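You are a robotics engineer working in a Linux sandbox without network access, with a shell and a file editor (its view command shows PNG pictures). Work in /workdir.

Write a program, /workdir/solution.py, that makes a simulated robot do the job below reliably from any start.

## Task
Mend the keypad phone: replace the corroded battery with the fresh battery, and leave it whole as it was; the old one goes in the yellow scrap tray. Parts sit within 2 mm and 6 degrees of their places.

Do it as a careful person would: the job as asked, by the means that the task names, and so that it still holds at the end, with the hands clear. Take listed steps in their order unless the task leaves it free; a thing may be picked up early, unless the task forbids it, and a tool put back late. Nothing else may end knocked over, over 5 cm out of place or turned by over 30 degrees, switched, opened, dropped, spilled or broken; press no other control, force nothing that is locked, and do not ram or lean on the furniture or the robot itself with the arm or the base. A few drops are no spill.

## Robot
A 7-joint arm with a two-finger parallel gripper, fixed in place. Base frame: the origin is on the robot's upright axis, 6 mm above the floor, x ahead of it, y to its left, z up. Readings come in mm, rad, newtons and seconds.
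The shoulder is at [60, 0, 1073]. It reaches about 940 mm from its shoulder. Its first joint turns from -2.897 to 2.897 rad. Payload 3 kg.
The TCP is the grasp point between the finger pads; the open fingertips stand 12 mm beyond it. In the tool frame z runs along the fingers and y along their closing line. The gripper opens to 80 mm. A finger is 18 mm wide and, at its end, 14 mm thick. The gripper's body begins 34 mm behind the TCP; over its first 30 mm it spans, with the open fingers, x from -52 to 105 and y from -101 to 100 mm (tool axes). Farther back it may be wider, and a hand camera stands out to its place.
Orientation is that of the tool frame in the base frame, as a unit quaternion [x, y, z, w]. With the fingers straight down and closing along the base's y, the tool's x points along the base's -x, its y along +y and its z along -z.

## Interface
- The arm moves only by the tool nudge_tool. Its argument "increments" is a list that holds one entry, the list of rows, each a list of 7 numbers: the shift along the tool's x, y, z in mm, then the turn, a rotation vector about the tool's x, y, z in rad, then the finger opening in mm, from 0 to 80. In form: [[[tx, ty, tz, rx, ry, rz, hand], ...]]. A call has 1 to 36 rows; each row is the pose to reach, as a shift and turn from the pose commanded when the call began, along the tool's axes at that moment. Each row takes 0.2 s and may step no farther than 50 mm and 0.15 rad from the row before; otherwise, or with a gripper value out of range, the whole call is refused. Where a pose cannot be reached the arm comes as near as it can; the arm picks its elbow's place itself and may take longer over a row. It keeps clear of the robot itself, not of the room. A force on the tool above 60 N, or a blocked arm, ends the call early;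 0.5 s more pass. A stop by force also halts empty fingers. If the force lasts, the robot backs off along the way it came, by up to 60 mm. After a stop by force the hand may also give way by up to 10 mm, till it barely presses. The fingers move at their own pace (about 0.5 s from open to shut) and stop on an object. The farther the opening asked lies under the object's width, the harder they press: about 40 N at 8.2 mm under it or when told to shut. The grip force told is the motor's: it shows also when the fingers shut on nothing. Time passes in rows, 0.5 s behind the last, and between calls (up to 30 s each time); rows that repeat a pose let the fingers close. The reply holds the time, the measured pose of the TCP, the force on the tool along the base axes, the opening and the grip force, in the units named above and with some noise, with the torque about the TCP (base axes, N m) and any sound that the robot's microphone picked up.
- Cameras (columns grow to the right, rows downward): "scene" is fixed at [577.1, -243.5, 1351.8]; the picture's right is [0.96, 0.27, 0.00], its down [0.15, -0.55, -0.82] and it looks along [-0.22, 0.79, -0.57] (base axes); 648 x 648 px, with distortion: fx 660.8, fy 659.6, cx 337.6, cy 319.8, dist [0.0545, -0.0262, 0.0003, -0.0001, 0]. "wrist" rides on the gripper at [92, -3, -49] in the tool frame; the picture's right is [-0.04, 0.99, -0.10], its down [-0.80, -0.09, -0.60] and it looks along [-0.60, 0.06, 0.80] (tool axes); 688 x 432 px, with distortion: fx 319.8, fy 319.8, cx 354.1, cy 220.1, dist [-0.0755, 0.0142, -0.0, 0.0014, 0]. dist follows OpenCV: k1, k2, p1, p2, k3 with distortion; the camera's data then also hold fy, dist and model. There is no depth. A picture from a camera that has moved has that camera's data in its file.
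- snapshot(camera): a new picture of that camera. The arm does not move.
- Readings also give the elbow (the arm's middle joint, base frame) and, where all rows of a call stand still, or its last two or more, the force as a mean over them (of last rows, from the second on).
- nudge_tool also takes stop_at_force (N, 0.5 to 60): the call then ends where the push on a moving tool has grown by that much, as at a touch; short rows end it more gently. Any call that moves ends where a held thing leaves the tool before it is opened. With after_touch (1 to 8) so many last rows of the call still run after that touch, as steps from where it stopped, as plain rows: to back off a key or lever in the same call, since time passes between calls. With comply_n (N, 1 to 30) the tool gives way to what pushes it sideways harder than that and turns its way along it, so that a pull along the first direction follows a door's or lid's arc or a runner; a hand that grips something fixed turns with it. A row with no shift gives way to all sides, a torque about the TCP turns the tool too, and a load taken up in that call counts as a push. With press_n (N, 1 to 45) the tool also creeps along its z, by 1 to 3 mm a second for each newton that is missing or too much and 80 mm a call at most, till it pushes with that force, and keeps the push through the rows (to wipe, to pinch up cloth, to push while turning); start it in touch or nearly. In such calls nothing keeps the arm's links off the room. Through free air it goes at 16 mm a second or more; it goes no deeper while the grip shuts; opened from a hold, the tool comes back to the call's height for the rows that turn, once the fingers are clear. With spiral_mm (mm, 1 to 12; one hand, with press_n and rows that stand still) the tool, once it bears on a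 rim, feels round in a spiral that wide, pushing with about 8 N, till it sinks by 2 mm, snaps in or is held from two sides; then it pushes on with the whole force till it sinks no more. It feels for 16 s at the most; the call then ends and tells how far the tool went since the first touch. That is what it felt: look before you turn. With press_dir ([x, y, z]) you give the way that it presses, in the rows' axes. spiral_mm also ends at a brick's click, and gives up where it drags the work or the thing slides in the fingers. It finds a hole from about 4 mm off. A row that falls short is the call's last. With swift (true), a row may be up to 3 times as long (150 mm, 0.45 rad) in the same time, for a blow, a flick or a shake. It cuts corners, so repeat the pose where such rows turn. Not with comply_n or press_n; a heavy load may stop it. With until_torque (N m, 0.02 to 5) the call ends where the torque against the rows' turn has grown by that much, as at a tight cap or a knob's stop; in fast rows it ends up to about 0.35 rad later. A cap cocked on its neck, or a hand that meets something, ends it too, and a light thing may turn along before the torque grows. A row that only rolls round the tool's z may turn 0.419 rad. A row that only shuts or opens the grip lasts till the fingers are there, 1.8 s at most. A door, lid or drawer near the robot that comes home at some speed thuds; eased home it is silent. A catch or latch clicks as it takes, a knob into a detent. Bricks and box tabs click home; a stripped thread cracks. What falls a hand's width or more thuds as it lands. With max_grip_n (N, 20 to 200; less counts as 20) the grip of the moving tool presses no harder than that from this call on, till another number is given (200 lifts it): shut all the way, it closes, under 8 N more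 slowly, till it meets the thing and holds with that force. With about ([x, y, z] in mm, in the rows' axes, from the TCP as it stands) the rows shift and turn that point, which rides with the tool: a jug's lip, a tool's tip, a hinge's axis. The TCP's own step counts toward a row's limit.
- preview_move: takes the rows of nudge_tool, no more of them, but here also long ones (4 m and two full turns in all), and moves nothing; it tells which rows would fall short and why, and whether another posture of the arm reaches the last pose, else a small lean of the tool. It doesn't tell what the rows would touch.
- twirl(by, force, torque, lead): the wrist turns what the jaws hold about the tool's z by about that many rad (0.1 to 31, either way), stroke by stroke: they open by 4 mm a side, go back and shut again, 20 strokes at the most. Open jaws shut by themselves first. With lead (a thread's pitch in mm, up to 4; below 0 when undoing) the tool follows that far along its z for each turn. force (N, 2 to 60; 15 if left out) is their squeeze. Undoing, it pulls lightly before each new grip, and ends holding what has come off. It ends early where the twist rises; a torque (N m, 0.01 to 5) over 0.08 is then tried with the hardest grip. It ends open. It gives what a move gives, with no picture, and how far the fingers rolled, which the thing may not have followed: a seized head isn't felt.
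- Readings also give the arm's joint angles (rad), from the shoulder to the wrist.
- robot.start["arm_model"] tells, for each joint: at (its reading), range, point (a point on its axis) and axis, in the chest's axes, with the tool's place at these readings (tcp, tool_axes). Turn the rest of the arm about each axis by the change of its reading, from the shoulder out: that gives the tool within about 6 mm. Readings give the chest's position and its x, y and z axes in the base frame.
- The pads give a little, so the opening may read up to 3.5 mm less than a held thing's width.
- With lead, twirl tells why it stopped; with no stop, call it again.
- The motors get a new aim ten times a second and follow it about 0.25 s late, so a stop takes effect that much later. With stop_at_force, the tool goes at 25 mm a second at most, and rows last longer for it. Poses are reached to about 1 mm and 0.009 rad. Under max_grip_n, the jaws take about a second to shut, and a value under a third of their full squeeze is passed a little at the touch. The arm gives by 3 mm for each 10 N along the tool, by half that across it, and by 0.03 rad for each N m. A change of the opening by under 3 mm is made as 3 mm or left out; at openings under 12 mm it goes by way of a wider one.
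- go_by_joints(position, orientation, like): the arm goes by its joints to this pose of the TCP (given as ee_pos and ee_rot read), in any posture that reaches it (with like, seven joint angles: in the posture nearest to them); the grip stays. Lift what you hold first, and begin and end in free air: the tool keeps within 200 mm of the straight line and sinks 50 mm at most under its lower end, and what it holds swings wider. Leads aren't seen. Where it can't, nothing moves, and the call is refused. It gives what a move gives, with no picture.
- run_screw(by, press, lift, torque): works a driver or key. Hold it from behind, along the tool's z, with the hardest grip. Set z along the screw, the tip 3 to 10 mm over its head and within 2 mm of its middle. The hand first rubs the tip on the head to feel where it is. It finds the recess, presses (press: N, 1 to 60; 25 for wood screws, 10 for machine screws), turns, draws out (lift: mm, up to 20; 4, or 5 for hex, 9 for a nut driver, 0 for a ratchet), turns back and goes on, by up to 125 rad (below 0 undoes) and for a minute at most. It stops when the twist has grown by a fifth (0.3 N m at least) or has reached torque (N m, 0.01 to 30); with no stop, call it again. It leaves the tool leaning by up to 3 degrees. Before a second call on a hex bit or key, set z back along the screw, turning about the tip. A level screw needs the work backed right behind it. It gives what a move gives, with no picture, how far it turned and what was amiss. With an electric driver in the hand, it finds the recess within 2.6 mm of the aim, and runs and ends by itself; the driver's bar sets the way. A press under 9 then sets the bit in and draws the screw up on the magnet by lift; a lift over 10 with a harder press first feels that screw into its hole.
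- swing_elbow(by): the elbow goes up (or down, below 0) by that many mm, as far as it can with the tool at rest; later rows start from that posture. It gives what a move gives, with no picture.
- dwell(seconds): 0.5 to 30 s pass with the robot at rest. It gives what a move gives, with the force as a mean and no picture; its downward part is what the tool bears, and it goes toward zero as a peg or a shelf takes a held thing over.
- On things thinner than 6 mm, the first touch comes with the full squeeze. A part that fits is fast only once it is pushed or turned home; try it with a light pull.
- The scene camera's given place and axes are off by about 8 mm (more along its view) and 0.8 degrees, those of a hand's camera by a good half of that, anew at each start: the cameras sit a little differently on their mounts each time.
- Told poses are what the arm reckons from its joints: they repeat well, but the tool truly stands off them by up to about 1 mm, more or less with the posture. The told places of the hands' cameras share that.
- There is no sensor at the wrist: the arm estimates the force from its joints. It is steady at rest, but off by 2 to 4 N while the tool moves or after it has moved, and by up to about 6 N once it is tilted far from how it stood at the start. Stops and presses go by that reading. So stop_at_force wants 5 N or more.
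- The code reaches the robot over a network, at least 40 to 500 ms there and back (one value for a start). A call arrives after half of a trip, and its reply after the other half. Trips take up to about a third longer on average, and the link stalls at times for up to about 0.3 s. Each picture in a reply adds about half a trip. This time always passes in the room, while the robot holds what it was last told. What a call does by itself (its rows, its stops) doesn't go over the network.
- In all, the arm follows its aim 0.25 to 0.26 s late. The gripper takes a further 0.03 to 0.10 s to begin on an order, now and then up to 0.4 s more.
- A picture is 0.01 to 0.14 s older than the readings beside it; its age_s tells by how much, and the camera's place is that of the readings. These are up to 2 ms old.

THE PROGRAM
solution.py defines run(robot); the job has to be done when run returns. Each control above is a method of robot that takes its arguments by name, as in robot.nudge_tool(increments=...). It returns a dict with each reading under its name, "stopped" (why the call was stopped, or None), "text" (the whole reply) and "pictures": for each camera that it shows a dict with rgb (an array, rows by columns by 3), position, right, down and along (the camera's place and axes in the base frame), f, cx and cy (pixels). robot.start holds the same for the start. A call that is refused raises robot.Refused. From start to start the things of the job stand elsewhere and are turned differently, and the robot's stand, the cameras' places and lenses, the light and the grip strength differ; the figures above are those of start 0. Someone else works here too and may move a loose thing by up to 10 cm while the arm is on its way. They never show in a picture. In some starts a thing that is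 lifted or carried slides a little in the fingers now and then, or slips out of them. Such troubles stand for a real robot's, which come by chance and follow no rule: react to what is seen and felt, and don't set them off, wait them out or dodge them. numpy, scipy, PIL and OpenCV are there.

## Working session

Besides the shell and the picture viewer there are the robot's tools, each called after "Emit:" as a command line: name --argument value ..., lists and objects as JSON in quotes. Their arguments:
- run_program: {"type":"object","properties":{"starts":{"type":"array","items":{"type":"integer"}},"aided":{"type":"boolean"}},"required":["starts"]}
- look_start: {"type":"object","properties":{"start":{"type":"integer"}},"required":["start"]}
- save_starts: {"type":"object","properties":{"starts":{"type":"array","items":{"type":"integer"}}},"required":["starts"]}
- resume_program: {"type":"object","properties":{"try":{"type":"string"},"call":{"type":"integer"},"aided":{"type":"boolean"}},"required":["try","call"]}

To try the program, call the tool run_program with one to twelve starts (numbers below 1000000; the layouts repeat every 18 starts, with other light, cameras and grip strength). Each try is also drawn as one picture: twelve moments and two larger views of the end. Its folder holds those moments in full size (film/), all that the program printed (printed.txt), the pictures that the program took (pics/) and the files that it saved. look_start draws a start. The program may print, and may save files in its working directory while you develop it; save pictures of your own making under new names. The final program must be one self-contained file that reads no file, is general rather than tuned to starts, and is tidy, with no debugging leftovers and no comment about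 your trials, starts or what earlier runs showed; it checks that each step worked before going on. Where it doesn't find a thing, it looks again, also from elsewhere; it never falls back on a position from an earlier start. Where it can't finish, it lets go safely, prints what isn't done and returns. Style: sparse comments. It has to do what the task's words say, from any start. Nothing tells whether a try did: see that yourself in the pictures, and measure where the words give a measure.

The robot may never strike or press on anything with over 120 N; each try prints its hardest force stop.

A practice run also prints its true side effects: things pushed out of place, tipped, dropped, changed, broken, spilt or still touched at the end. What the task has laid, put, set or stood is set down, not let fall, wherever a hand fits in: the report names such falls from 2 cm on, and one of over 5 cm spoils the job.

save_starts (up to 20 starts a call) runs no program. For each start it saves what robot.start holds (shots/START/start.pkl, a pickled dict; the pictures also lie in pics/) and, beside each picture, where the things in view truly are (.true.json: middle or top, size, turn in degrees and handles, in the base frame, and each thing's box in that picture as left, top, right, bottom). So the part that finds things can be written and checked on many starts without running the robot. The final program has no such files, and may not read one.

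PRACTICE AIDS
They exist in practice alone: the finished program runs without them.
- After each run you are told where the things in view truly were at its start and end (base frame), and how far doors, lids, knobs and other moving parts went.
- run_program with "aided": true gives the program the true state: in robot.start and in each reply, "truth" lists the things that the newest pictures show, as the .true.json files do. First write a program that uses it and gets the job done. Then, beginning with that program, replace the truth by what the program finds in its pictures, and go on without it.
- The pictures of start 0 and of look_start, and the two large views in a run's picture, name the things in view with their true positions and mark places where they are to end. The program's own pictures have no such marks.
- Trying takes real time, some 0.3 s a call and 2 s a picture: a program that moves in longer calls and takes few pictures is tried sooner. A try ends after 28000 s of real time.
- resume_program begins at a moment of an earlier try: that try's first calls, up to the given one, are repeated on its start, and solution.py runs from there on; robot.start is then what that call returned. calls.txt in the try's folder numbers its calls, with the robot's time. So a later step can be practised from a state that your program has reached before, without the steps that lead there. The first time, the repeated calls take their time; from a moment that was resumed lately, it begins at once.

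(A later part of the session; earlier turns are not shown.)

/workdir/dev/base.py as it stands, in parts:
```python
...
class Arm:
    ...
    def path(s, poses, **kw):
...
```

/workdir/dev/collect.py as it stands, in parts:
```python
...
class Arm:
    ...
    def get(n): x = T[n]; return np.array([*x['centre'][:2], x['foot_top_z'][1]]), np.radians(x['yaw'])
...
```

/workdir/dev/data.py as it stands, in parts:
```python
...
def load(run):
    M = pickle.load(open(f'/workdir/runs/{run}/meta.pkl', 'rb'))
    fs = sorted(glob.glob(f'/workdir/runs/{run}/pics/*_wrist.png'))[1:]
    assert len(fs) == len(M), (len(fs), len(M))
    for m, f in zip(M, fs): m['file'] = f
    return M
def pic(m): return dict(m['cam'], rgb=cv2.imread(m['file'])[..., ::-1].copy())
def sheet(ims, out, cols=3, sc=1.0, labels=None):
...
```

View /workdir/pics/m.png

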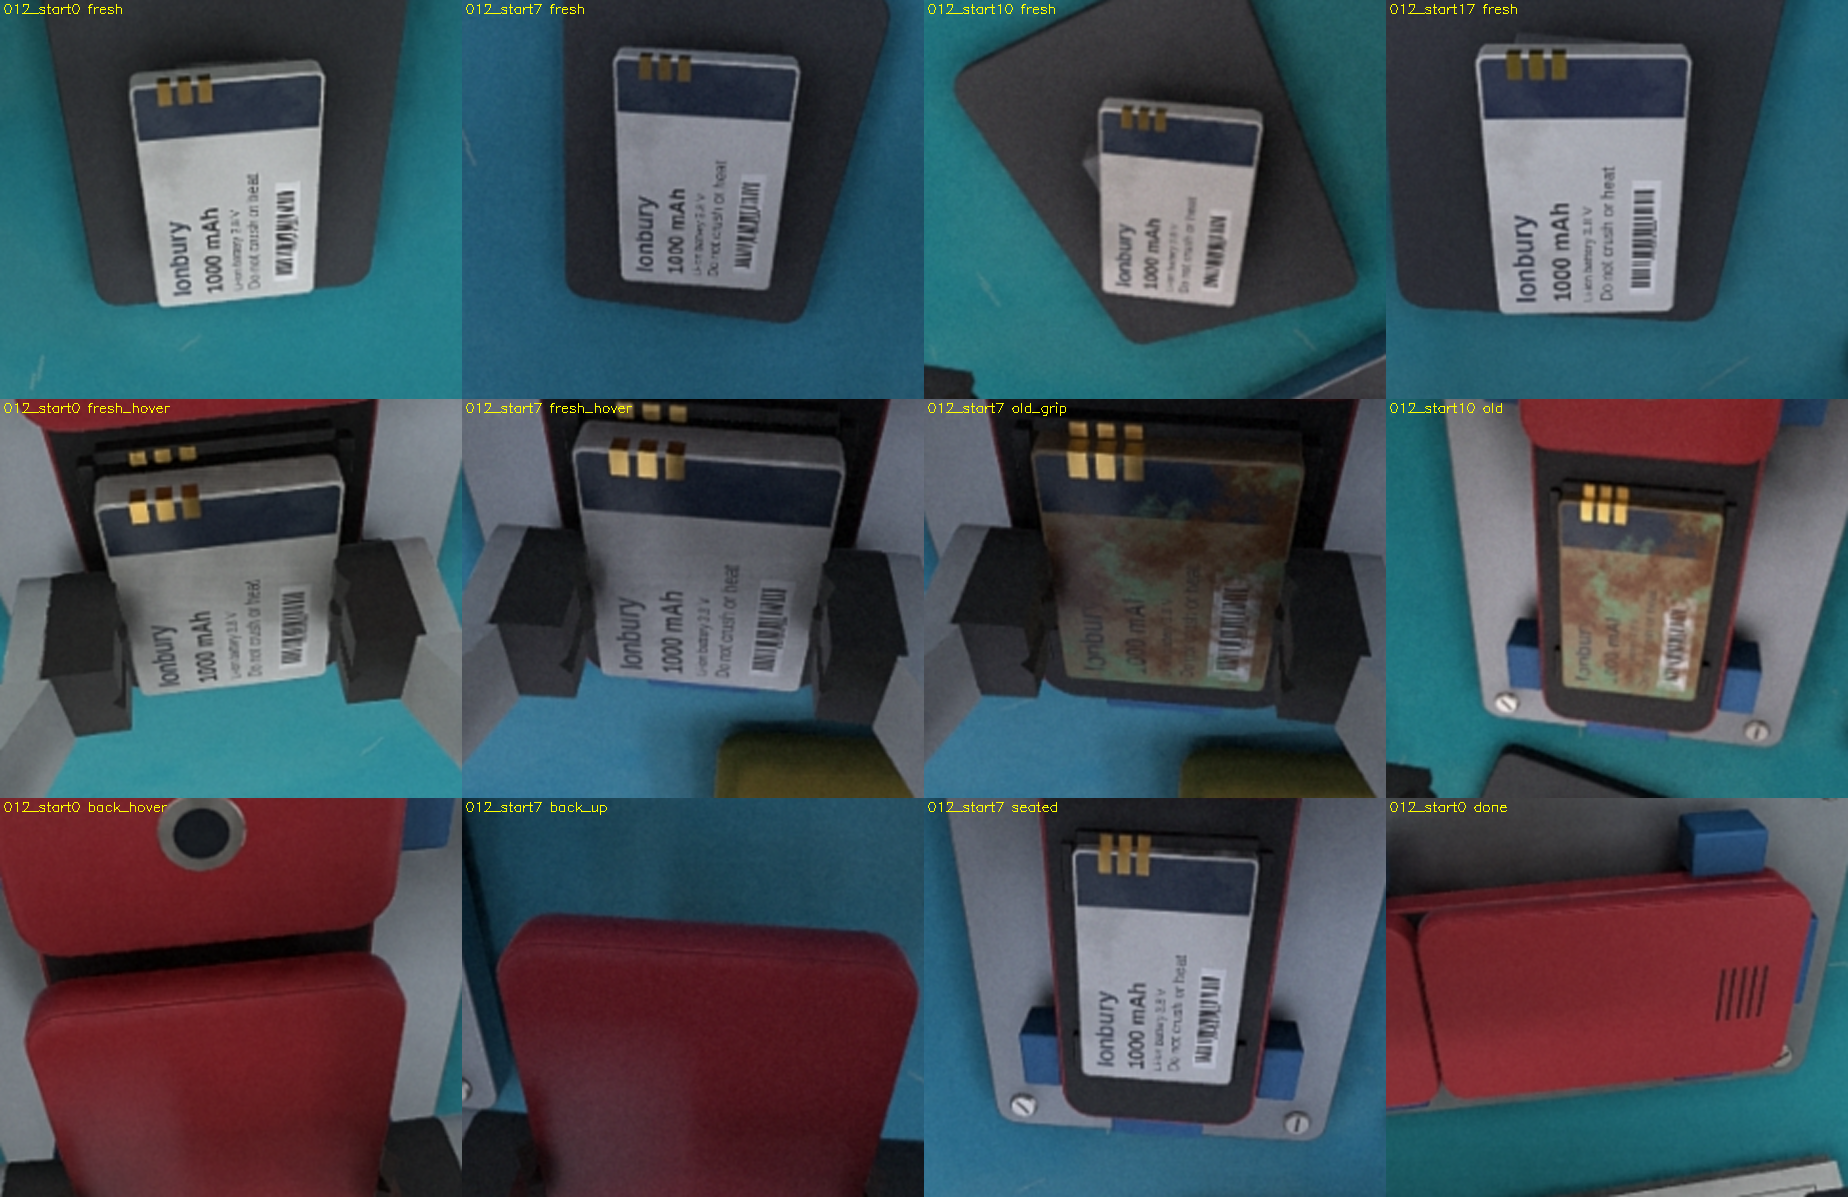

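View /workdir/pics/m2.png

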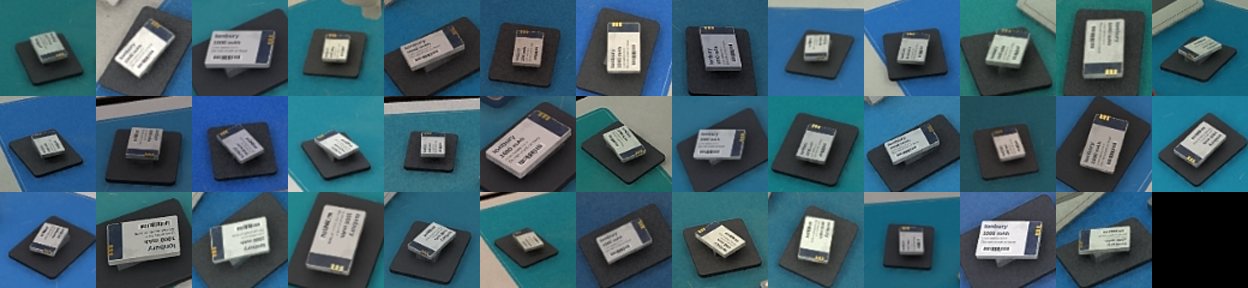

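```bash
mkdir -p /workdir/src; cd /workdir; cat > src/a_geometry.py <<'EOF'
"""Swap the battery of a keypad phone that lies face down in a jig.

Lengths are in mm. A part's frame has its origin in the middle of its top face,
x toward the phone's lens end and z out of that face.
"""
from dataclasses import dataclass

import cv2
import numpy as np
from scipy import ndimage
from scipy.spatial.transform import Rotation

UP = np.array([0.0, 0.0, 1.0])

# Length, width and height at nominal size; the true scale is measured on the phone.
PHONE = np.array([108.0, 46.2, 13.7])
COVER = np.array([79.0, 46.2, 6.9])
BATTERY = np.array([51.0, 32.8, 5.3])
LENS_X = 40.0
BAY_X = -11.5
BAND_X = 16.0


class Trouble(Exception):
    """A step that could not be done."""


def flat(angle):
    return np.array([np.cos(angle), np.sin(angle), 0.0])


def wrap(angle):
    return (angle + np.pi) % (2 * np.pi) - np.pi


def unit(v):
    return v / np.maximum(np.linalg.norm(v, axis=-1, keepdims=True), 1e-9)


def rigid(rotation, position):
    pose = np.eye(4)
    pose[:3, :3], pose[:3, 3] = rotation, position
    return pose


def level(position, yaw=0.0):
    return rigid(Rotation.from_euler("z", yaw).as_matrix(), position)


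def offset(step):
    """The pose for a shift and a rotation vector."""
    return rigid(cv2.Rodrigues(np.array(step[3:6], float))[0], step[:3])


def step_between(a, b):
    """Shift and rotation vector from pose a to pose b, in a's axes."""
    change = np.linalg.inv(a) @ b
    return np.r_[change[:3, 3], Rotation.from_matrix(change[:3, :3]).as_rotvec()]


def moved(pose, shift):
    return rigid(pose[:3, :3], pose[:3, 3] + shift)


def at_height(pose, z):
    return moved(pose, (z - pose[2, 3]) * UP)


def apply(pose, points):
    return np.asarray(points) @ pose[:3, :3].T + pose[:3, 3]


def yaw_of(pose):
    return np.arctan2(pose[1, 0], pose[0, 0])


def tilt_of(pose):
    return np.arccos(np.clip(pose[2, 2], -1, 1))
EOF
cat > src/b_fit.py <<'EOF'


# ---------------------------------------------------------------- measuring by edges

class View:
    """A picture with its camera; mount corrects the camera's told pose."""

    def __init__(self, picture, mount=np.zeros(6)):
        self.rgb = np.asarray(picture["rgb"], np.float32)
        axes = np.column_stack([picture[k] for k in ("right", "down", "along")])
        self.told = rigid(Rotation.from_matrix(axes).as_matrix(), picture["position"])
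        self.focal = np.array([picture["f"], picture.get("fy", picture["f"])])
        self.centre = np.array([picture["cx"], picture["cy"]])
        self.dist = np.array(picture.get("dist", np.zeros(5)), float)
        self.mount = mount

    @property
    def pose(self):
        return self.told @ offset(self.mount)

    @property
    def eye(self):
        return self.pose[:3, 3]

    def project(self, points):
        return self.pixels(apply(np.linalg.inv(self.pose), points))

    def pixels(self, local):
        xy = local[..., :2] / np.maximum(local[..., 2:], 1.0)
        x, y = xy[..., 0], xy[..., 1]
        r2 = np.minimum(x * x + y * y, 3.5)
        k1, k2, p1, p2, k3 = self.dist
        radial = np.maximum(1 + r2 * (k1 + r2 * (k2 + r2 * k3)), 0.7)
        skew = np.stack([2 * p1 * x * y + p2 * (r2 + 2 * x * x),
                         2 * p2 * x * y + p1 * (r2 + 2 * y * y)], -1)
        return (xy * radial[..., None] + np.clip(skew, -0.1, 0.1)) * self.focal + self.centre

    def rays(self, pixels):
        lens = (np.reshape(pixels, (-1, 1, 2)) - self.centre) / self.focal
        xy = cv2.undistortPointsIter(lens, np.eye(3), self.dist, None, None,
                                     (cv2.TERM_CRITERIA_COUNT, 20, 0))[:, 0]
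        return unit(np.c_[xy, np.ones(len(xy))] @ self.pose[:3, :3].T)

    def on_plane(self, pixels, z):
        rays = self.rays(pixels)
        return self.eye + rays * (z - self.eye[2]) / np.minimum(rays[:, 2:], -1e-3)

    def shows(self, pixels, margin=1):
        far = np.array(self.rgb.shape[1::-1]) - 1 - margin
        return ((pixels >= margin) & (pixels <= far)).all(-1)

    def sample(self, pixels):
        return cv2.remap(self.rgb, pixels.astype(np.float32), None, cv2.INTER_CUBIC,
                         borderMode=cv2.BORDER_REPLICATE)


def redness(rgb):
    return (rgb[..., 0] - rgb[..., 1]) / (rgb[..., 0] + rgb[..., 1] + 12)


def ring(length, width, radius, z=0.0, x=0.0):
    """A rounded rectangle, anticlockwise from above."""
    corners = []
    for k, (sx, sy) in enumerate([(1, 1), (-1, 1), (-1, -1), (1, -1)]):
        a = (k + np.linspace(0, 1, 8)) * np.pi / 2
        corners.append(np.c_[x + sx * (length / 2 - radius) + radius * np.cos(a),
                             sy * (width / 2 - radius) + radius * np.sin(a), np.full(8, z)])
    return np.vstack(corners)


def rounded_box(size, corner, top, bottom, x=0.0):
    """Points on a box with rounded corners and rounded top and bottom edges."""
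    layers = []
    for a in np.linspace(0, np.pi / 2, 6):
        for inset, z in ((top * (1 - np.cos(a)), top * (np.sin(a) - 1)),
                         (bottom * (1 - np.cos(a)), bottom * (1 - np.sin(a)) - size[2])):
            layers.append(ring(size[0] - 2 * inset, size[1] - 2 * inset, corner - inset, z, x))
    return np.vstack(layers)


def trace(line, spacing=1.5, closed=True):
    """Evenly spaced points and tangents along a line."""
    line = np.array(line, float)
    if closed:
        line = np.vstack([line, line[:1]])
    run = np.r_[0, np.cumsum(np.linalg.norm(np.diff(line, axis=0), axis=1) + 1e-9)]
    marks = np.arange(spacing / 2, run[-1], spacing)
    before, points, after = (np.column_stack([np.interp(marks + d, run, c) for c in line.T])
                             for d in (-0.3, 0, 0.3))
    return points, unit(after - before)


def silhouette(solid, eye):
    """The outline of a convex solid, anticlockwise as the eye sees it."""
    back = unit(eye - solid.mean(0))
    right = unit(np.cross([0.3, 1.0, 0.01], back))
    rays = solid - eye
    seen = np.c_[rays @ right, rays @ np.cross(back, right)] / -(rays @ back)[:, None]
    return trace(solid[cv2.convexHull(seen.astype(np.float32), returnPoints=False)[:, 0]])


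PHONE_SOLID = rounded_box(PHONE, 8.0, 2.0, 2.0)
COVER_SOLID = rounded_box(COVER, 8.0, 2.0, 0.5)
BATTERY_SOLID = rounded_box(BATTERY, 1.4, 0.6, 0.6)


# Each model lists (points, tangents, kind); the red or light side is on the left.
def phone_edges(eye):
    points, tangents = silhouette(PHONE_SOLID, eye)
    x, y, z = np.abs(points).T
    behind_blocks = (z > 7) & (((x > 25) & (x < 50)) | (y < 15))
    return [(points[~behind_blocks], tangents[~behind_blocks], "red"), lens_edge()]


def lens_edge():
    return (*trace(ring(6.0, 6.0, 3.0, 0.3, LENS_X)[::-1], 0.7), "light")


def cover_edges(eye):
    return [(*silhouette(COVER_SOLID, eye), "red")]


def battery_edges(eye):
    band = trace([[BAND_X, -14, 0], [BAND_X, 14, 0]], 1.0, closed=False)
    return [(*silhouette(BATTERY_SOLID, eye), "light"), (*band, "light")]


def find_edges(view, pixels, along, kind, reach):
    """How far outward each edge lies from its pixel, and whether there is one."""
    outward = np.c_[-along[:, 1], along[:, 0]]
    steps = np.arange(-reach - 2.5, reach + 2.6, 0.5)
    line = pixels[:, None] + outward[:, None] * steps[:, None]
    colour = sum(view.sample(line + along[:, None] * k) for k in (-1, 0, 1)) / 3
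    smooth = ndimage.gaussian_filter1d(colour, 1.2, axis=1)
    inner, outer = smooth[:, 1:-9], smooth[:, 9:-1]
    if kind == "red":
        value = colour[..., 0] - colour[..., 1]
        merit = np.where(redness(inner) > 0.1, np.clip(redness(inner) - redness(outer), 0, 0.4), 0)
        merit *= np.clip((0.32 - redness(outer)) / 0.15, 0, 1)
    else:
        value = colour[..., 0]
        merit = np.clip(1 - (outer[..., 0] + 8) / (inner[..., 0] + 8), 0, 0.6)
    fall = -2 * ndimage.gaussian_filter1d(value, 1.5, axis=1, order=1)
    left, middle, right = fall[:, 4:-6], fall[:, 5:-5], fall[:, 6:-4]
    peak = (middle >= left) & (middle > right) & (middle > 2.5) & (merit > 0.1)
    score = peak * merit * np.sqrt(np.abs(middle)) * (1 - 0.4 * (steps[5:-5] / reach) ** 2)
    rows, best = np.arange(len(pixels)), score.argmax(1)
    a, b, c = left[rows, best], middle[rows, best], right[rows, best]
    distance = steps[5:-5][best] + 0.25 * (a - c) / np.minimum(a - 2 * b + c, -1e-6)
    return distance, outward, score[rows, best] > 0


@dataclass
class Fit:
    pose: np.ndarray
    scale: float
    mount: np.ndarray
    support: float


def fit(model, views, pose, scale, slack, scale_slack=0.0, mount_slack=np.zeros(6),
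        reaches=(10, 6, 4, 3, 2, 2), hidden=None):
    """Pull a model's edges onto those in the views.

    The slacks tell how far each value is expected to be off; hidden(view, pixels)
    marks edges that cannot be seen. Support is the share of edges that were found.
    """
    spread = np.maximum(np.r_[slack, scale_slack, mount_slack], 1e-7)
    probes = np.diag([1e-2] * 3 + [1e-4] * 4 + [1e-2] * 3 + [1e-4] * 3)
    state, support = np.zeros(13), 0.0

    def to_camera(view, x):
        return np.linalg.inv(view.told @ offset(view.mount + x[7:])) @ pose @ offset(x)

    def draw(view, points, x):
        return view.pixels(apply(to_camera(view, x), points * (scale + x[6])))

    for reach in reaches:
        slopes, gaps, sought = [], [], 0
        for view in views:
            eye = np.linalg.inv(to_camera(view, state))[:3, 3] / (scale + state[6])
            for points, tangents, kind in model(eye):
                pixels = draw(view, points, state)
                keep = view.shows(pixels, 4)
                if hidden:
                    keep &= ~hidden(view, pixels)
                if not keep.any():
                    continue
                points, pixels = points[keep], pixels[keep]
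                along = unit(draw(view, points + 0.1 * tangents[keep], state) - pixels)
                gap, outward, found = find_edges(view, pixels, along, kind, reach)
                slope = np.zeros((len(points), 13))
                for k in np.flatnonzero(spread > 1e-7):
                    shift = draw(view, points, state + probes[k]) - pixels
                    slope[:, k] = (shift * outward).sum(1) / probes[k, k]
                slopes.append(slope[found])
                gaps.append(gap[found])
                sought += len(points)
        if sum(map(len, gaps)) < 15:
            support = 0.0
            break
        slope, gap, change = np.vstack(slopes) * spread, np.concatenate(gaps), np.zeros(13)
        for width in np.linspace(reach, max(0.5, reach / 5), 5):
            weight = 0.5 / (1 + ((gap - slope @ change) / width) ** 2) ** 2
            change = np.linalg.solve(slope.T * weight @ slope + np.eye(13),
                                     slope.T * weight @ gap - state / spread)
        state += change * spread
        support = (np.abs(gap - slope @ change) < 1.0).sum() / sought
        fit.res = gap - slope @ change; fit.sought = sought  #DEV
    return Fit(pose @ offset(state), scale + state[6], views[0].mount + state[7:], support)
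EOF
cat > dev/lib.py <<'EOF'
import sys, glob; sys.path.insert(0, '/workdir/dev')
from data import *
for f in sorted(glob.glob('/workdir/src/*.py')): exec(compile(open(f).read(), f, 'exec'))
np.set_printoptions(suppress=True, precision=2, linewidth=200)
def true_pose(m, name):
    x = m['truth'][name]; return level([*x['centre'][:2], (x['foot_top_z'][1] * 2 + x['centre'][2] + x['size'][2] / 2) / 3], np.radians(x['yaw']))
def tool(m): return rigid(Rotation.from_quat(m['quat']).as_matrix(), m['pos'])
def overlay(v, model, f, z=3, pad=20):
    eye = apply(np.linalg.inv(f.pose), v.eye) / f.scale
    P = np.vstack([v.project(apply(f.pose, p * f.scale)) for p, _, _ in model(eye)])
    lo = np.maximum(P.min(0) - pad, 0).astype(int); hi = np.minimum(P.max(0) + pad, v.rgb.shape[1::-1]).astype(int)
    im = cv2.resize(v.rgb.astype(np.uint8)[lo[1]:hi[1], lo[0]:hi[0]], None, fx=z, fy=z, interpolation=cv2.INTER_CUBIC)
    for p in P: cv2.circle(im, tuple(np.round((p - lo + 0.5) * z - 0.5).astype(int).tolist()), 1, (0, 255, 0), -1)
    return im
EOF
cat > dev/t1.py <<'EOF'
from lib import *
import time
ims=[]
for run in ['012_start%d'%i for i in (0,1,2,7,10,17)]:
    M=load(run); V=[View(pic(m)) for m in M if m['tag'] in('over','cal')]
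    T=true_pose(M[0],'red keypad phone'); t=time.time()
    f=fit(phone_edges,V,T,1.0,[10,10,10,0,0,.1],.05,[3,3,4,.006,.006,.006],reaches=(20,14,10,6,4,3,2,2))
    print(run, step_between(T,f.pose)[[0,1,2,5]]*[1,1,1,57.3], round(f.scale*108,1), M[0]['truth']['red keypad phone']['size'], f.mount*[1,1,1,57.3,57.3,57.3], round(f.support,2), np.median(np.abs(fit.res)).round(2), round(time.time()-t,1))
    for v in V: v.mount=f.mount
    print('   per view', [ (step_between(f.pose,fit(phone_edges,[v],f.pose,f.scale,[3,3,3,0,0,.1],reaches=(3,2,2)).pose)[[0,1,2,5]]*[1,1,1,57.3]).round(1).tolist() for v in V])
    if run[-2:] in('t0','t7'): ims+= [overlay(v,phone_edges,f,2) for v in V[2:7:2]]
sheet(ims,'/workdir/pics/m.png',3)
EOF
python3 dev/t1.py
```

```text
012_start0 [0.2  0.21 0.38 0.27] 108.3 [108.0, 46.0, 14.0] [ 0.51  1.09 -0.5   0.08  0.13 -0.23] 0.82 0.26 0.1
   per view [[-0.0, 0.1, -0.1, -0.1], [0.7, -0.6, 1.3, -0.1], [-0.4, -0.3, 0.5, -0.0], [-0.3, 0.2, -0.2, 0.0], [0.1, -0.4, 0.5, -0.1], [0.2, 0.0, -0.3, 0.1], [-0.1, -0.0, -0.1, -0.0]]
012_start1 [ 0.32 -0.27  0.03 -0.28] 114.8 [114.0, 49.0, 14.0] [-0.17 -3.98 -0.11 -0.06 -0.05  0.11] 0.85 0.27 0.1
   per view [[0.4, 0.3, -1.0, -0.1], [-0.1, 0.2, -0.6, 0.0], [0.1, 0.2, -0.4, -0.0], [0.0, -0.1, 0.1, 0.0], [0.0, -0.4, 0.6, -0.1], [-0.3, 0.1, -0.6, 0.1], [0.2, 0.1, 0.2, 0.0]]
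012_start2 [0.81 0.4  3.45 0.33] 108.2 [108.0, 46.0, 14.0] [ 1.45  3.19  0.42 -0.1   0.36 -0.32] 0.73 0.36 0.1
   per view [[-0.2, 0.0, -0.4, 0.0], [1.0, -0.2, 0.8, 0.1], [-0.5, 0.1, -0.1, -0.0], [-0.5, 0.1, -0.4, 0.2], [-0.0, -1.3, 1.6, -0.1], [-0.9, 0.1, -1.7, 0.0], [-0.1, 0.1, -0.3, -0.0]]
012_start7 [0.12 0.32 1.09 0.3 ] 115.1 [115.0, 49.0, 15.0] [-2.39  4.93  1.59 -0.09  0.6   0.53] 0.81 0.25 0.1
   per view [[0.4, 0.3, -1.1, -0.1], [0.1, -0.0, 0.0, 0.1], [0.3, 0.1, -0.2, 0.0], [-0.0, 0.0, -0.2, 0.0], [-0.0, -0.7, 0.8, -0.2], [-0.1, 0.1, -0.1, -0.0], [0.4, -0.0, 0.3, 0.1]]
012_start10 [ 0.45  0.31 -0.05 -0.26] 109.8 [110.0, 47.0, 14.0] [-2.5  -0.98 -9.28  0.28 -0.41 -0.45] 0.83 0.24 0.1
   per view [[0.6, 0.4, -1.2, -0.1], [0.0, 0.0, 0.2, -0.0], [0.3, 0.1, -0.2, 0.0], [0.1, -0.1, 0.2, -0.0], [-0.1, -0.5, 0.5, -0.2], [-0.0, 0.0, -0.3, 0.0], [-0.0, 0.0, -0.1, 0.1]]
012_start17 [ 0.11 -0.07  0.56 -0.01] 103.3 [103.0, 44.0, 13.0] [ 4.39  1.77 11.03 -0.38  0.34  0.28] 0.78 0.33 0.1
   per view [[-0.2, -0.0, -0.4, -0.3], [0.0, 0.2, -0.3, -0.0], [0.3, 0.1, -0.2, 0.0], [0.1, 0.1, -0.4, 0.0], [0.1, -0.9, 1.1, -0.1], [-0.3, 0.2, -0.5, -0.0], [-0.1, -0.1, -0.2, 0.1]]
```

View /workdir/pics/m.png

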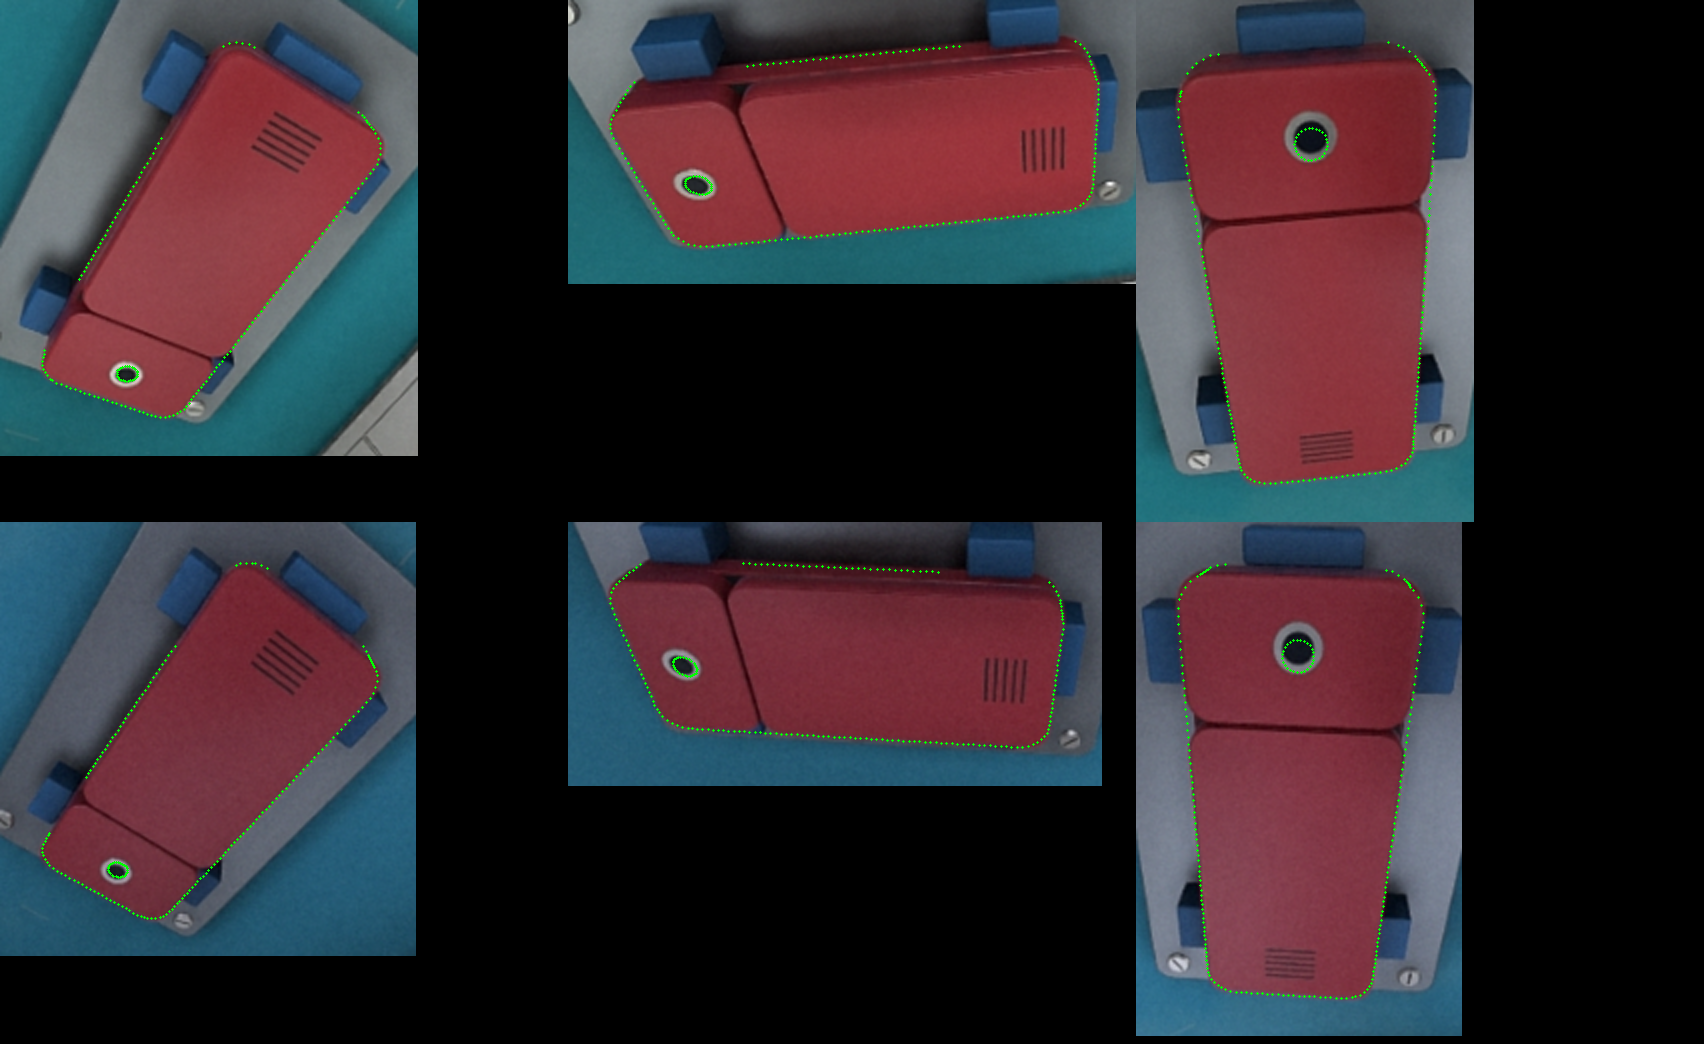

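```bash
cd /workdir && ls -la . src dev runs | head -120 && cat src/a_geometry.py src/b_fit.py
```

```text
.:
total 40
drwxr-xr-x  8 agent agent 4096 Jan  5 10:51 .
drwxr-xr-x 22 root  root  4096 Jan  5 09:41 ..
drwxr-xr-x  2 agent agent 4096 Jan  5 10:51 dev
drwxr-xr-x  2 agent agent 4096 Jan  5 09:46 pics
drwxr-xr-x 23 agent agent 4096 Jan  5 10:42 runs
drwxr-xr-x 40 agent agent 4096 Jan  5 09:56 shots
-rw-r--r--  1 agent agent 5435 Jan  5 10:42 solution.py
drwxr-xr-x  2 agent agent 4096 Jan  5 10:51 src
drwxr-xr-x  3 agent agent 4096 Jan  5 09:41 start0

dev:
total 92
drwxr-xr-x 2 agent agent 4096 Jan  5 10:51 .
drwxr-xr-x 8 agent agent 4096 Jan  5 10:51 ..
-rw-r--r-- 1 agent agent 2777 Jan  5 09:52 base.py
-rw-r--r-- 1 agent agent 3928 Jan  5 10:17 base2.py
-rw-r--r-- 1 agent agent 9058 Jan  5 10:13 collect.py
-rw-r--r-- 1 agent agent 1406 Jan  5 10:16 data.py
-rw-r--r-- 1 agent agent 1129 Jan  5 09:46 e1.py
-rw-r--r-- 1 agent agent 1799 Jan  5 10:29 e10.py
-rw-r--r-- 1 agent agent 1507 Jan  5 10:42 e11.py
-rw-r--r-- 1 agent agent 1011 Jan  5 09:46 e2.py
-rw-r--r-- 1 agent agent 1465 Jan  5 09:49 e3.py
-rw-r--r-- 1 agent agent 1393 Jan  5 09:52 e4.py
-rw-r--r-- 1 agent agent 1249 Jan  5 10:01 e5.py
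-rw-r--r-- 1 agent agent 1461 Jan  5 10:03 e6.py
-rw-r--r-- 1 agent agent 1240 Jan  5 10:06 e7.py
-rw-r--r-- 1 agent agent  997 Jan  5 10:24 e8.py
-rw-r--r-- 1 agent agent  896 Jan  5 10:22 e9.py
-rw-r--r-- 1 agent agent 1019 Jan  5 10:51 lib.py
-rw-r--r-- 1 agent agent  736 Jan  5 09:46 mont.py
-rw-r--r-- 1 agent agent  896 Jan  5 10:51 t1.py
-rw-r--r-- 1 agent agent 1363 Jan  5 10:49 z1.py

runs:
total 92
drwxr-xr-x 23 agent agent 4096 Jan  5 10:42 .
drwxr-xr-x  8 agent agent 4096 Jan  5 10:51 ..
drwxr-xr-x  3 agent agent 4096 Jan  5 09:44 002_start1
drwxr-xr-x  4 agent agent 4096 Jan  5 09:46 003_start3
drwxr-xr-x  4 agent agent 4096 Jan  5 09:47 004_start3
drwxr-xr-x  4 agent agent 4096 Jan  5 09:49 005_start3
drwxr-xr-x  4 agent agent 4096 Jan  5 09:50 006_start3
drwxr-xr-x  4 agent agent 4096 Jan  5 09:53 007_start3
drwxr-xr-x  4 agent agent 4096 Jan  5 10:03 009_start3
drwxr-xr-x  4 agent agent 4096 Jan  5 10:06 010_start3
drwxr-xr-x  4 agent agent 4096 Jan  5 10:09 011_start3
drwxr-xr-x  4 agent agent 4096 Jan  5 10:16 012_start0
drwxr-xr-x  4 agent agent 4096 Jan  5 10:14 012_start1
drwxr-xr-x  4 agent agent 4096 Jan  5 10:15 012_start10
drwxr-xr-x  4 agent agent 4096 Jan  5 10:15 012_start17
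drwxr-xr-x  4 agent agent 4096 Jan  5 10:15 012_start2
drwxr-xr-x  4 agent agent 4096 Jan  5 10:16 012_start7
drwxr-xr-x  4 agent agent 4096 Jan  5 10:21 013_start1
drwxr-xr-x  4 agent agent 4096 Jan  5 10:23 014_start2
drwxr-xr-x  4 agent agent 4096 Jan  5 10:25 015_start1
drwxr-xr-x  4 agent agent 4096 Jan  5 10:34 016_start1
drwxr-xr-x  4 agent agent 4096 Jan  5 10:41 017_start1
drwxr-xr-x  4 agent agent 4096 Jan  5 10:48 018_start1

src:
total 24
drwxr-xr-x 2 agent agent 4096 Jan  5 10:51 .
drwxr-xr-x 8 agent agent 4096 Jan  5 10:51 ..
-rw-r--r-- 1 agent agent 1876 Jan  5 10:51 a_geometry.py
-rw-r--r-- 1 agent agent 9149 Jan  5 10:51 b_fit.py
"""Swap the battery of a keypad phone that lies face down in a jig.

Lengths are in mm. A part's frame has its origin in the middle of its top face,
x toward the phone's lens end and z out of that face.
"""
from dataclasses import dataclass

import cv2
import numpy as np
from scipy import ndimage
from scipy.spatial.transform import Rotation

UP = np.array([0.0, 0.0, 1.0])

# Length, width and height at nominal size; the true scale is measured on the phone.
PHONE = np.array([108.0, 46.2, 13.7])
COVER = np.array([79.0, 46.2, 6.9])
BATTERY = np.array([51.0, 32.8, 5.3])
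LENS_X = 40.0
BAY_X = -11.5
BAND_X = 16.0


class Trouble(Exception):
    """A step that could not be done."""


def flat(angle):
    return np.array([np.cos(angle), np.sin(angle), 0.0])


def wrap(angle):
    return (angle + np.pi) % (2 * np.pi) - np.pi


def unit(v):
    return v / np.maximum(np.linalg.norm(v, axis=-1, keepdims=True), 1e-9)


def rigid(rotation, position):
    pose = np.eye(4)
    pose[:3, :3], pose[:3, 3] = rotation, position
    return pose


def level(position, yaw=0.0):
    return rigid(Rotation.from_euler("z", yaw).as_matrix(), position)


def offset(step):
    """The pose for a shift and a rotation vector."""
    return rigid(cv2.Rodrigues(np.array(step[3:6], float))[0], step[:3])


def step_between(a, b):
    """Shift and rotation vector from pose a to pose b, in a's axes."""
    change = np.linalg.inv(a) @ b
    return np.r_[change[:3, 3], Rotation.from_matrix(change[:3, :3]).as_rotvec()]


def moved(pose, shift):
    return rigid(pose[:3, :3], pose[:3, 3] + shift)


def at_height(pose, z):
    return moved(pose, (z - pose[2, 3]) * UP)


def apply(pose, points):
    return np.asarray(points) @ pose[:3, :3].T + pose[:3, 3]


def yaw_of(pose):
    return np.arctan2(pose[1, 0], pose[0, 0])


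def tilt_of(pose):
    return np.arccos(np.clip(pose[2, 2], -1, 1))


# ---------------------------------------------------------------- measuring by edges

class View:
    """A picture with its camera; mount corrects the camera's told pose."""

    def __init__(self, picture, mount=np.zeros(6)):
        self.rgb = np.asarray(picture["rgb"], np.float32)
        axes = np.column_stack([picture[k] for k in ("right", "down", "along")])
        self.told = rigid(Rotation.from_matrix(axes).as_matrix(), picture["position"])
        self.focal = np.array([picture["f"], picture.get("fy", picture["f"])])
        self.centre = np.array([picture["cx"], picture["cy"]])
        self.dist = np.array(picture.get("dist", np.zeros(5)), float)
        self.mount = mount

    @property
    def pose(self):
        return self.told @ offset(self.mount)

    @property
    def eye(self):
        return self.pose[:3, 3]

    def project(self, points):
        return self.pixels(apply(np.linalg.inv(self.pose), points))

    def pixels(self, local):
        xy = local[..., :2] / np.maximum(local[..., 2:], 1.0)
        x, y = xy[..., 0], xy[..., 1]
        r2 = np.minimum(x * x + y * y, 3.5)
        k1, k2, p1, p2, k3 = self.dist
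        radial = np.maximum(1 + r2 * (k1 + r2 * (k2 + r2 * k3)), 0.7)
        skew = np.stack([2 * p1 * x * y + p2 * (r2 + 2 * x * x),
                         2 * p2 * x * y + p1 * (r2 + 2 * y * y)], -1)
        return (xy * radial[..., None] + np.clip(skew, -0.1, 0.1)) * self.focal + self.centre

    def rays(self, pixels):
        lens = (np.reshape(pixels, (-1, 1, 2)) - self.centre) / self.focal
        xy = cv2.undistortPointsIter(lens, np.eye(3), self.dist, None, None,
                                     (cv2.TERM_CRITERIA_COUNT, 20, 0))[:, 0]
        return unit(np.c_[xy, np.ones(len(xy))] @ self.pose[:3, :3].T)

    def on_plane(self, pixels, z):
        rays = self.rays(pixels)
        return self.eye + rays * (z - self.eye[2]) / np.minimum(rays[:, 2:], -1e-3)

    def shows(self, pixels, margin=1):
        far = np.array(self.rgb.shape[1::-1]) - 1 - margin
        return ((pixels >= margin) & (pixels <= far)).all(-1)

    def sample(self, pixels):
        return cv2.remap(self.rgb, pixels.astype(np.float32), None, cv2.INTER_CUBIC,
                         borderMode=cv2.BORDER_REPLICATE)


def redness(rgb):
    return (rgb[..., 0] - rgb[..., 1]) / (rgb[..., 0] + rgb[..., 1] + 12)


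def ring(length, width, radius, z=0.0, x=0.0):
    """A rounded rectangle, anticlockwise from above."""
    corners = []
    for k, (sx, sy) in enumerate([(1, 1), (-1, 1), (-1, -1), (1, -1)]):
        a = (k + np.linspace(0, 1, 8)) * np.pi / 2
        corners.append(np.c_[x + sx * (length / 2 - radius) + radius * np.cos(a),
                             sy * (width / 2 - radius) + radius * np.sin(a), np.full(8, z)])
    return np.vstack(corners)


def rounded_box(size, corner, top, bottom, x=0.0):
    """Points on a box with rounded corners and rounded top and bottom edges."""
    layers = []
    for a in np.linspace(0, np.pi / 2, 6):
        for inset, z in ((top * (1 - np.cos(a)), top * (np.sin(a) - 1)),
                         (bottom * (1 - np.cos(a)), bottom * (1 - np.sin(a)) - size[2])):
            layers.append(ring(size[0] - 2 * inset, size[1] - 2 * inset, corner - inset, z, x))
    return np.vstack(layers)


def trace(line, spacing=1.5, closed=True):
    """Evenly spaced points and tangents along a line."""
    line = np.array(line, float)
    if closed:
        line = np.vstack([line, line[:1]])
    run = np.r_[0, np.cumsum(np.linalg.norm(np.diff(line, axis=0), axis=1) + 1e-9)]
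    marks = np.arange(spacing / 2, run[-1], spacing)
    before, points, after = (np.column_stack([np.interp(marks + d, run, c) for c in line.T])
                             for d in (-0.3, 0, 0.3))
    return points, unit(after - before)


def silhouette(solid, eye):
    """The outline of a convex solid, anticlockwise as the eye sees it."""
    back = unit(eye - solid.mean(0))
    right = unit(np.cross([0.3, 1.0, 0.01], back))
    rays = solid - eye
    seen = np.c_[rays @ right, rays @ np.cross(back, right)] / -(rays @ back)[:, None]
    return trace(solid[cv2.convexHull(seen.astype(np.float32), returnPoints=False)[:, 0]])


PHONE_SOLID = rounded_box(PHONE, 8.0, 2.0, 2.0)
COVER_SOLID = rounded_box(COVER, 8.0, 2.0, 0.5)
BATTERY_SOLID = rounded_box(BATTERY, 1.4, 0.6, 0.6)


# Each model lists (points, tangents, kind); the red or light side is on the left.
def phone_edges(eye):
    points, tangents = silhouette(PHONE_SOLID, eye)
    x, y, z = np.abs(points).T
    behind_blocks = (z > 7) & (((x > 25) & (x < 50)) | (y < 15))
    return [(points[~behind_blocks], tangents[~behind_blocks], "red"), lens_edge()]


def lens_edge():
    return (*trace(ring(6.0, 6.0, 3.0, 0.3, LENS_X)[::-1], 0.7), "light")


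def cover_edges(eye):
    return [(*silhouette(COVER_SOLID, eye), "red")]


def battery_edges(eye):
    band = trace([[BAND_X, -14, 0], [BAND_X, 14, 0]], 1.0, closed=False)
    return [(*silhouette(BATTERY_SOLID, eye), "light"), (*band, "light")]


def find_edges(view, pixels, along, kind, reach):
    """How far outward each edge lies from its pixel, and whether there is one."""
    outward = np.c_[-along[:, 1], along[:, 0]]
    steps = np.arange(-reach - 2.5, reach + 2.6, 0.5)
    line = pixels[:, None] + outward[:, None] * steps[:, None]
    colour = sum(view.sample(line + along[:, None] * k) for k in (-1, 0, 1)) / 3
    smooth = ndimage.gaussian_filter1d(colour, 1.2, axis=1)
    inner, outer = smooth[:, 1:-9], smooth[:, 9:-1]
    if kind == "red":
        value = colour[..., 0] - colour[..., 1]
        merit = np.where(redness(inner) > 0.1, np.clip(redness(inner) - redness(outer), 0, 0.4), 0)
        merit *= np.clip((0.32 - redness(outer)) / 0.15, 0, 1)
    else:
        value = colour[..., 0]
        merit = np.clip(1 - (outer[..., 0] + 8) / (inner[..., 0] + 8), 0, 0.6)
    fall = -2 * ndimage.gaussian_filter1d(value, 1.5, axis=1, order=1)
    left, middle, right = fall[:, 4:-6], fall[:, 5:-5], fall[:, 6:-4]
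    peak = (middle >= left) & (middle > right) & (middle > 2.5) & (merit > 0.1)
    score = peak * merit * np.sqrt(np.abs(middle)) * (1 - 0.4 * (steps[5:-5] / reach) ** 2)
    rows, best = np.arange(len(pixels)), score.argmax(1)
    a, b, c = left[rows, best], middle[rows, best], right[rows, best]
    distance = steps[5:-5][best] + 0.25 * (a - c) / np.minimum(a - 2 * b + c, -1e-6)
    return distance, outward, score[rows, best] > 0


@dataclass
class Fit:
    pose: np.ndarray
    scale: float
    mount: np.ndarray
    support: float


def fit(model, views, pose, scale, slack, scale_slack=0.0, mount_slack=np.zeros(6),
        reaches=(10, 6, 4, 3, 2, 2), hidden=None):
    """Pull a model's edges onto those in the views.

    The slacks tell how far each value is expected to be off; hidden(view, pixels)
    marks edges that cannot be seen. Support is the share of edges that were found.
    """
    spread = np.maximum(np.r_[slack, scale_slack, mount_slack], 1e-7)
    probes = np.diag([1e-2] * 3 + [1e-4] * 4 + [1e-2] * 3 + [1e-4] * 3)
    state, support = np.zeros(13), 0.0

    def to_camera(view, x):
        return np.linalg.inv(view.told @ offset(view.mount + x[7:])) @ pose @ offset(x)

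    def draw(view, points, x):
        return view.pixels(apply(to_camera(view, x), points * (scale + x[6])))

    for reach in reaches:
        slopes, gaps, sought = [], [], 0
        for view in views:
            eye = np.linalg.inv(to_camera(view, state))[:3, 3] / (scale + state[6])
            for points, tangents, kind in model(eye):
                pixels = draw(view, points, state)
                keep = view.shows(pixels, 4)
                if hidden:
                    keep &= ~hidden(view, pixels)
                if not keep.any():
                    continue
                points, pixels = points[keep], pixels[keep]
                along = unit(draw(view, points + 0.1 * tangents[keep], state) - pixels)
                gap, outward, found = find_edges(view, pixels, along, kind, reach)
                slope = np.zeros((len(points), 13))
                for k in np.flatnonzero(spread > 1e-7):
                    shift = draw(view, points, state + probes[k]) - pixels
                    slope[:, k] = (shift * outward).sum(1) / probes[k, k]
                slopes.append(slope[found])
                gaps.append(gap[found])
                sought += len(points)
        if sum(map(len, gaps)) < 15:
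            support = 0.0
            break
        slope, gap, change = np.vstack(slopes) * spread, np.concatenate(gaps), np.zeros(13)
        for width in np.linspace(reach, max(0.5, reach / 5), 5):
            weight = 0.5 / (1 + ((gap - slope @ change) / width) ** 2) ** 2
            change = np.linalg.solve(slope.T * weight @ slope + np.eye(13),
                                     slope.T * weight @ gap - state / spread)
        state += change * spread
        support = (np.abs(gap - slope @ change) < 1.0).sum() / sought
        fit.res = gap - slope @ change; fit.sought = sought  #DEV
    return Fit(pose @ offset(state), scale + state[6], views[0].mount + state[7:], support)
```

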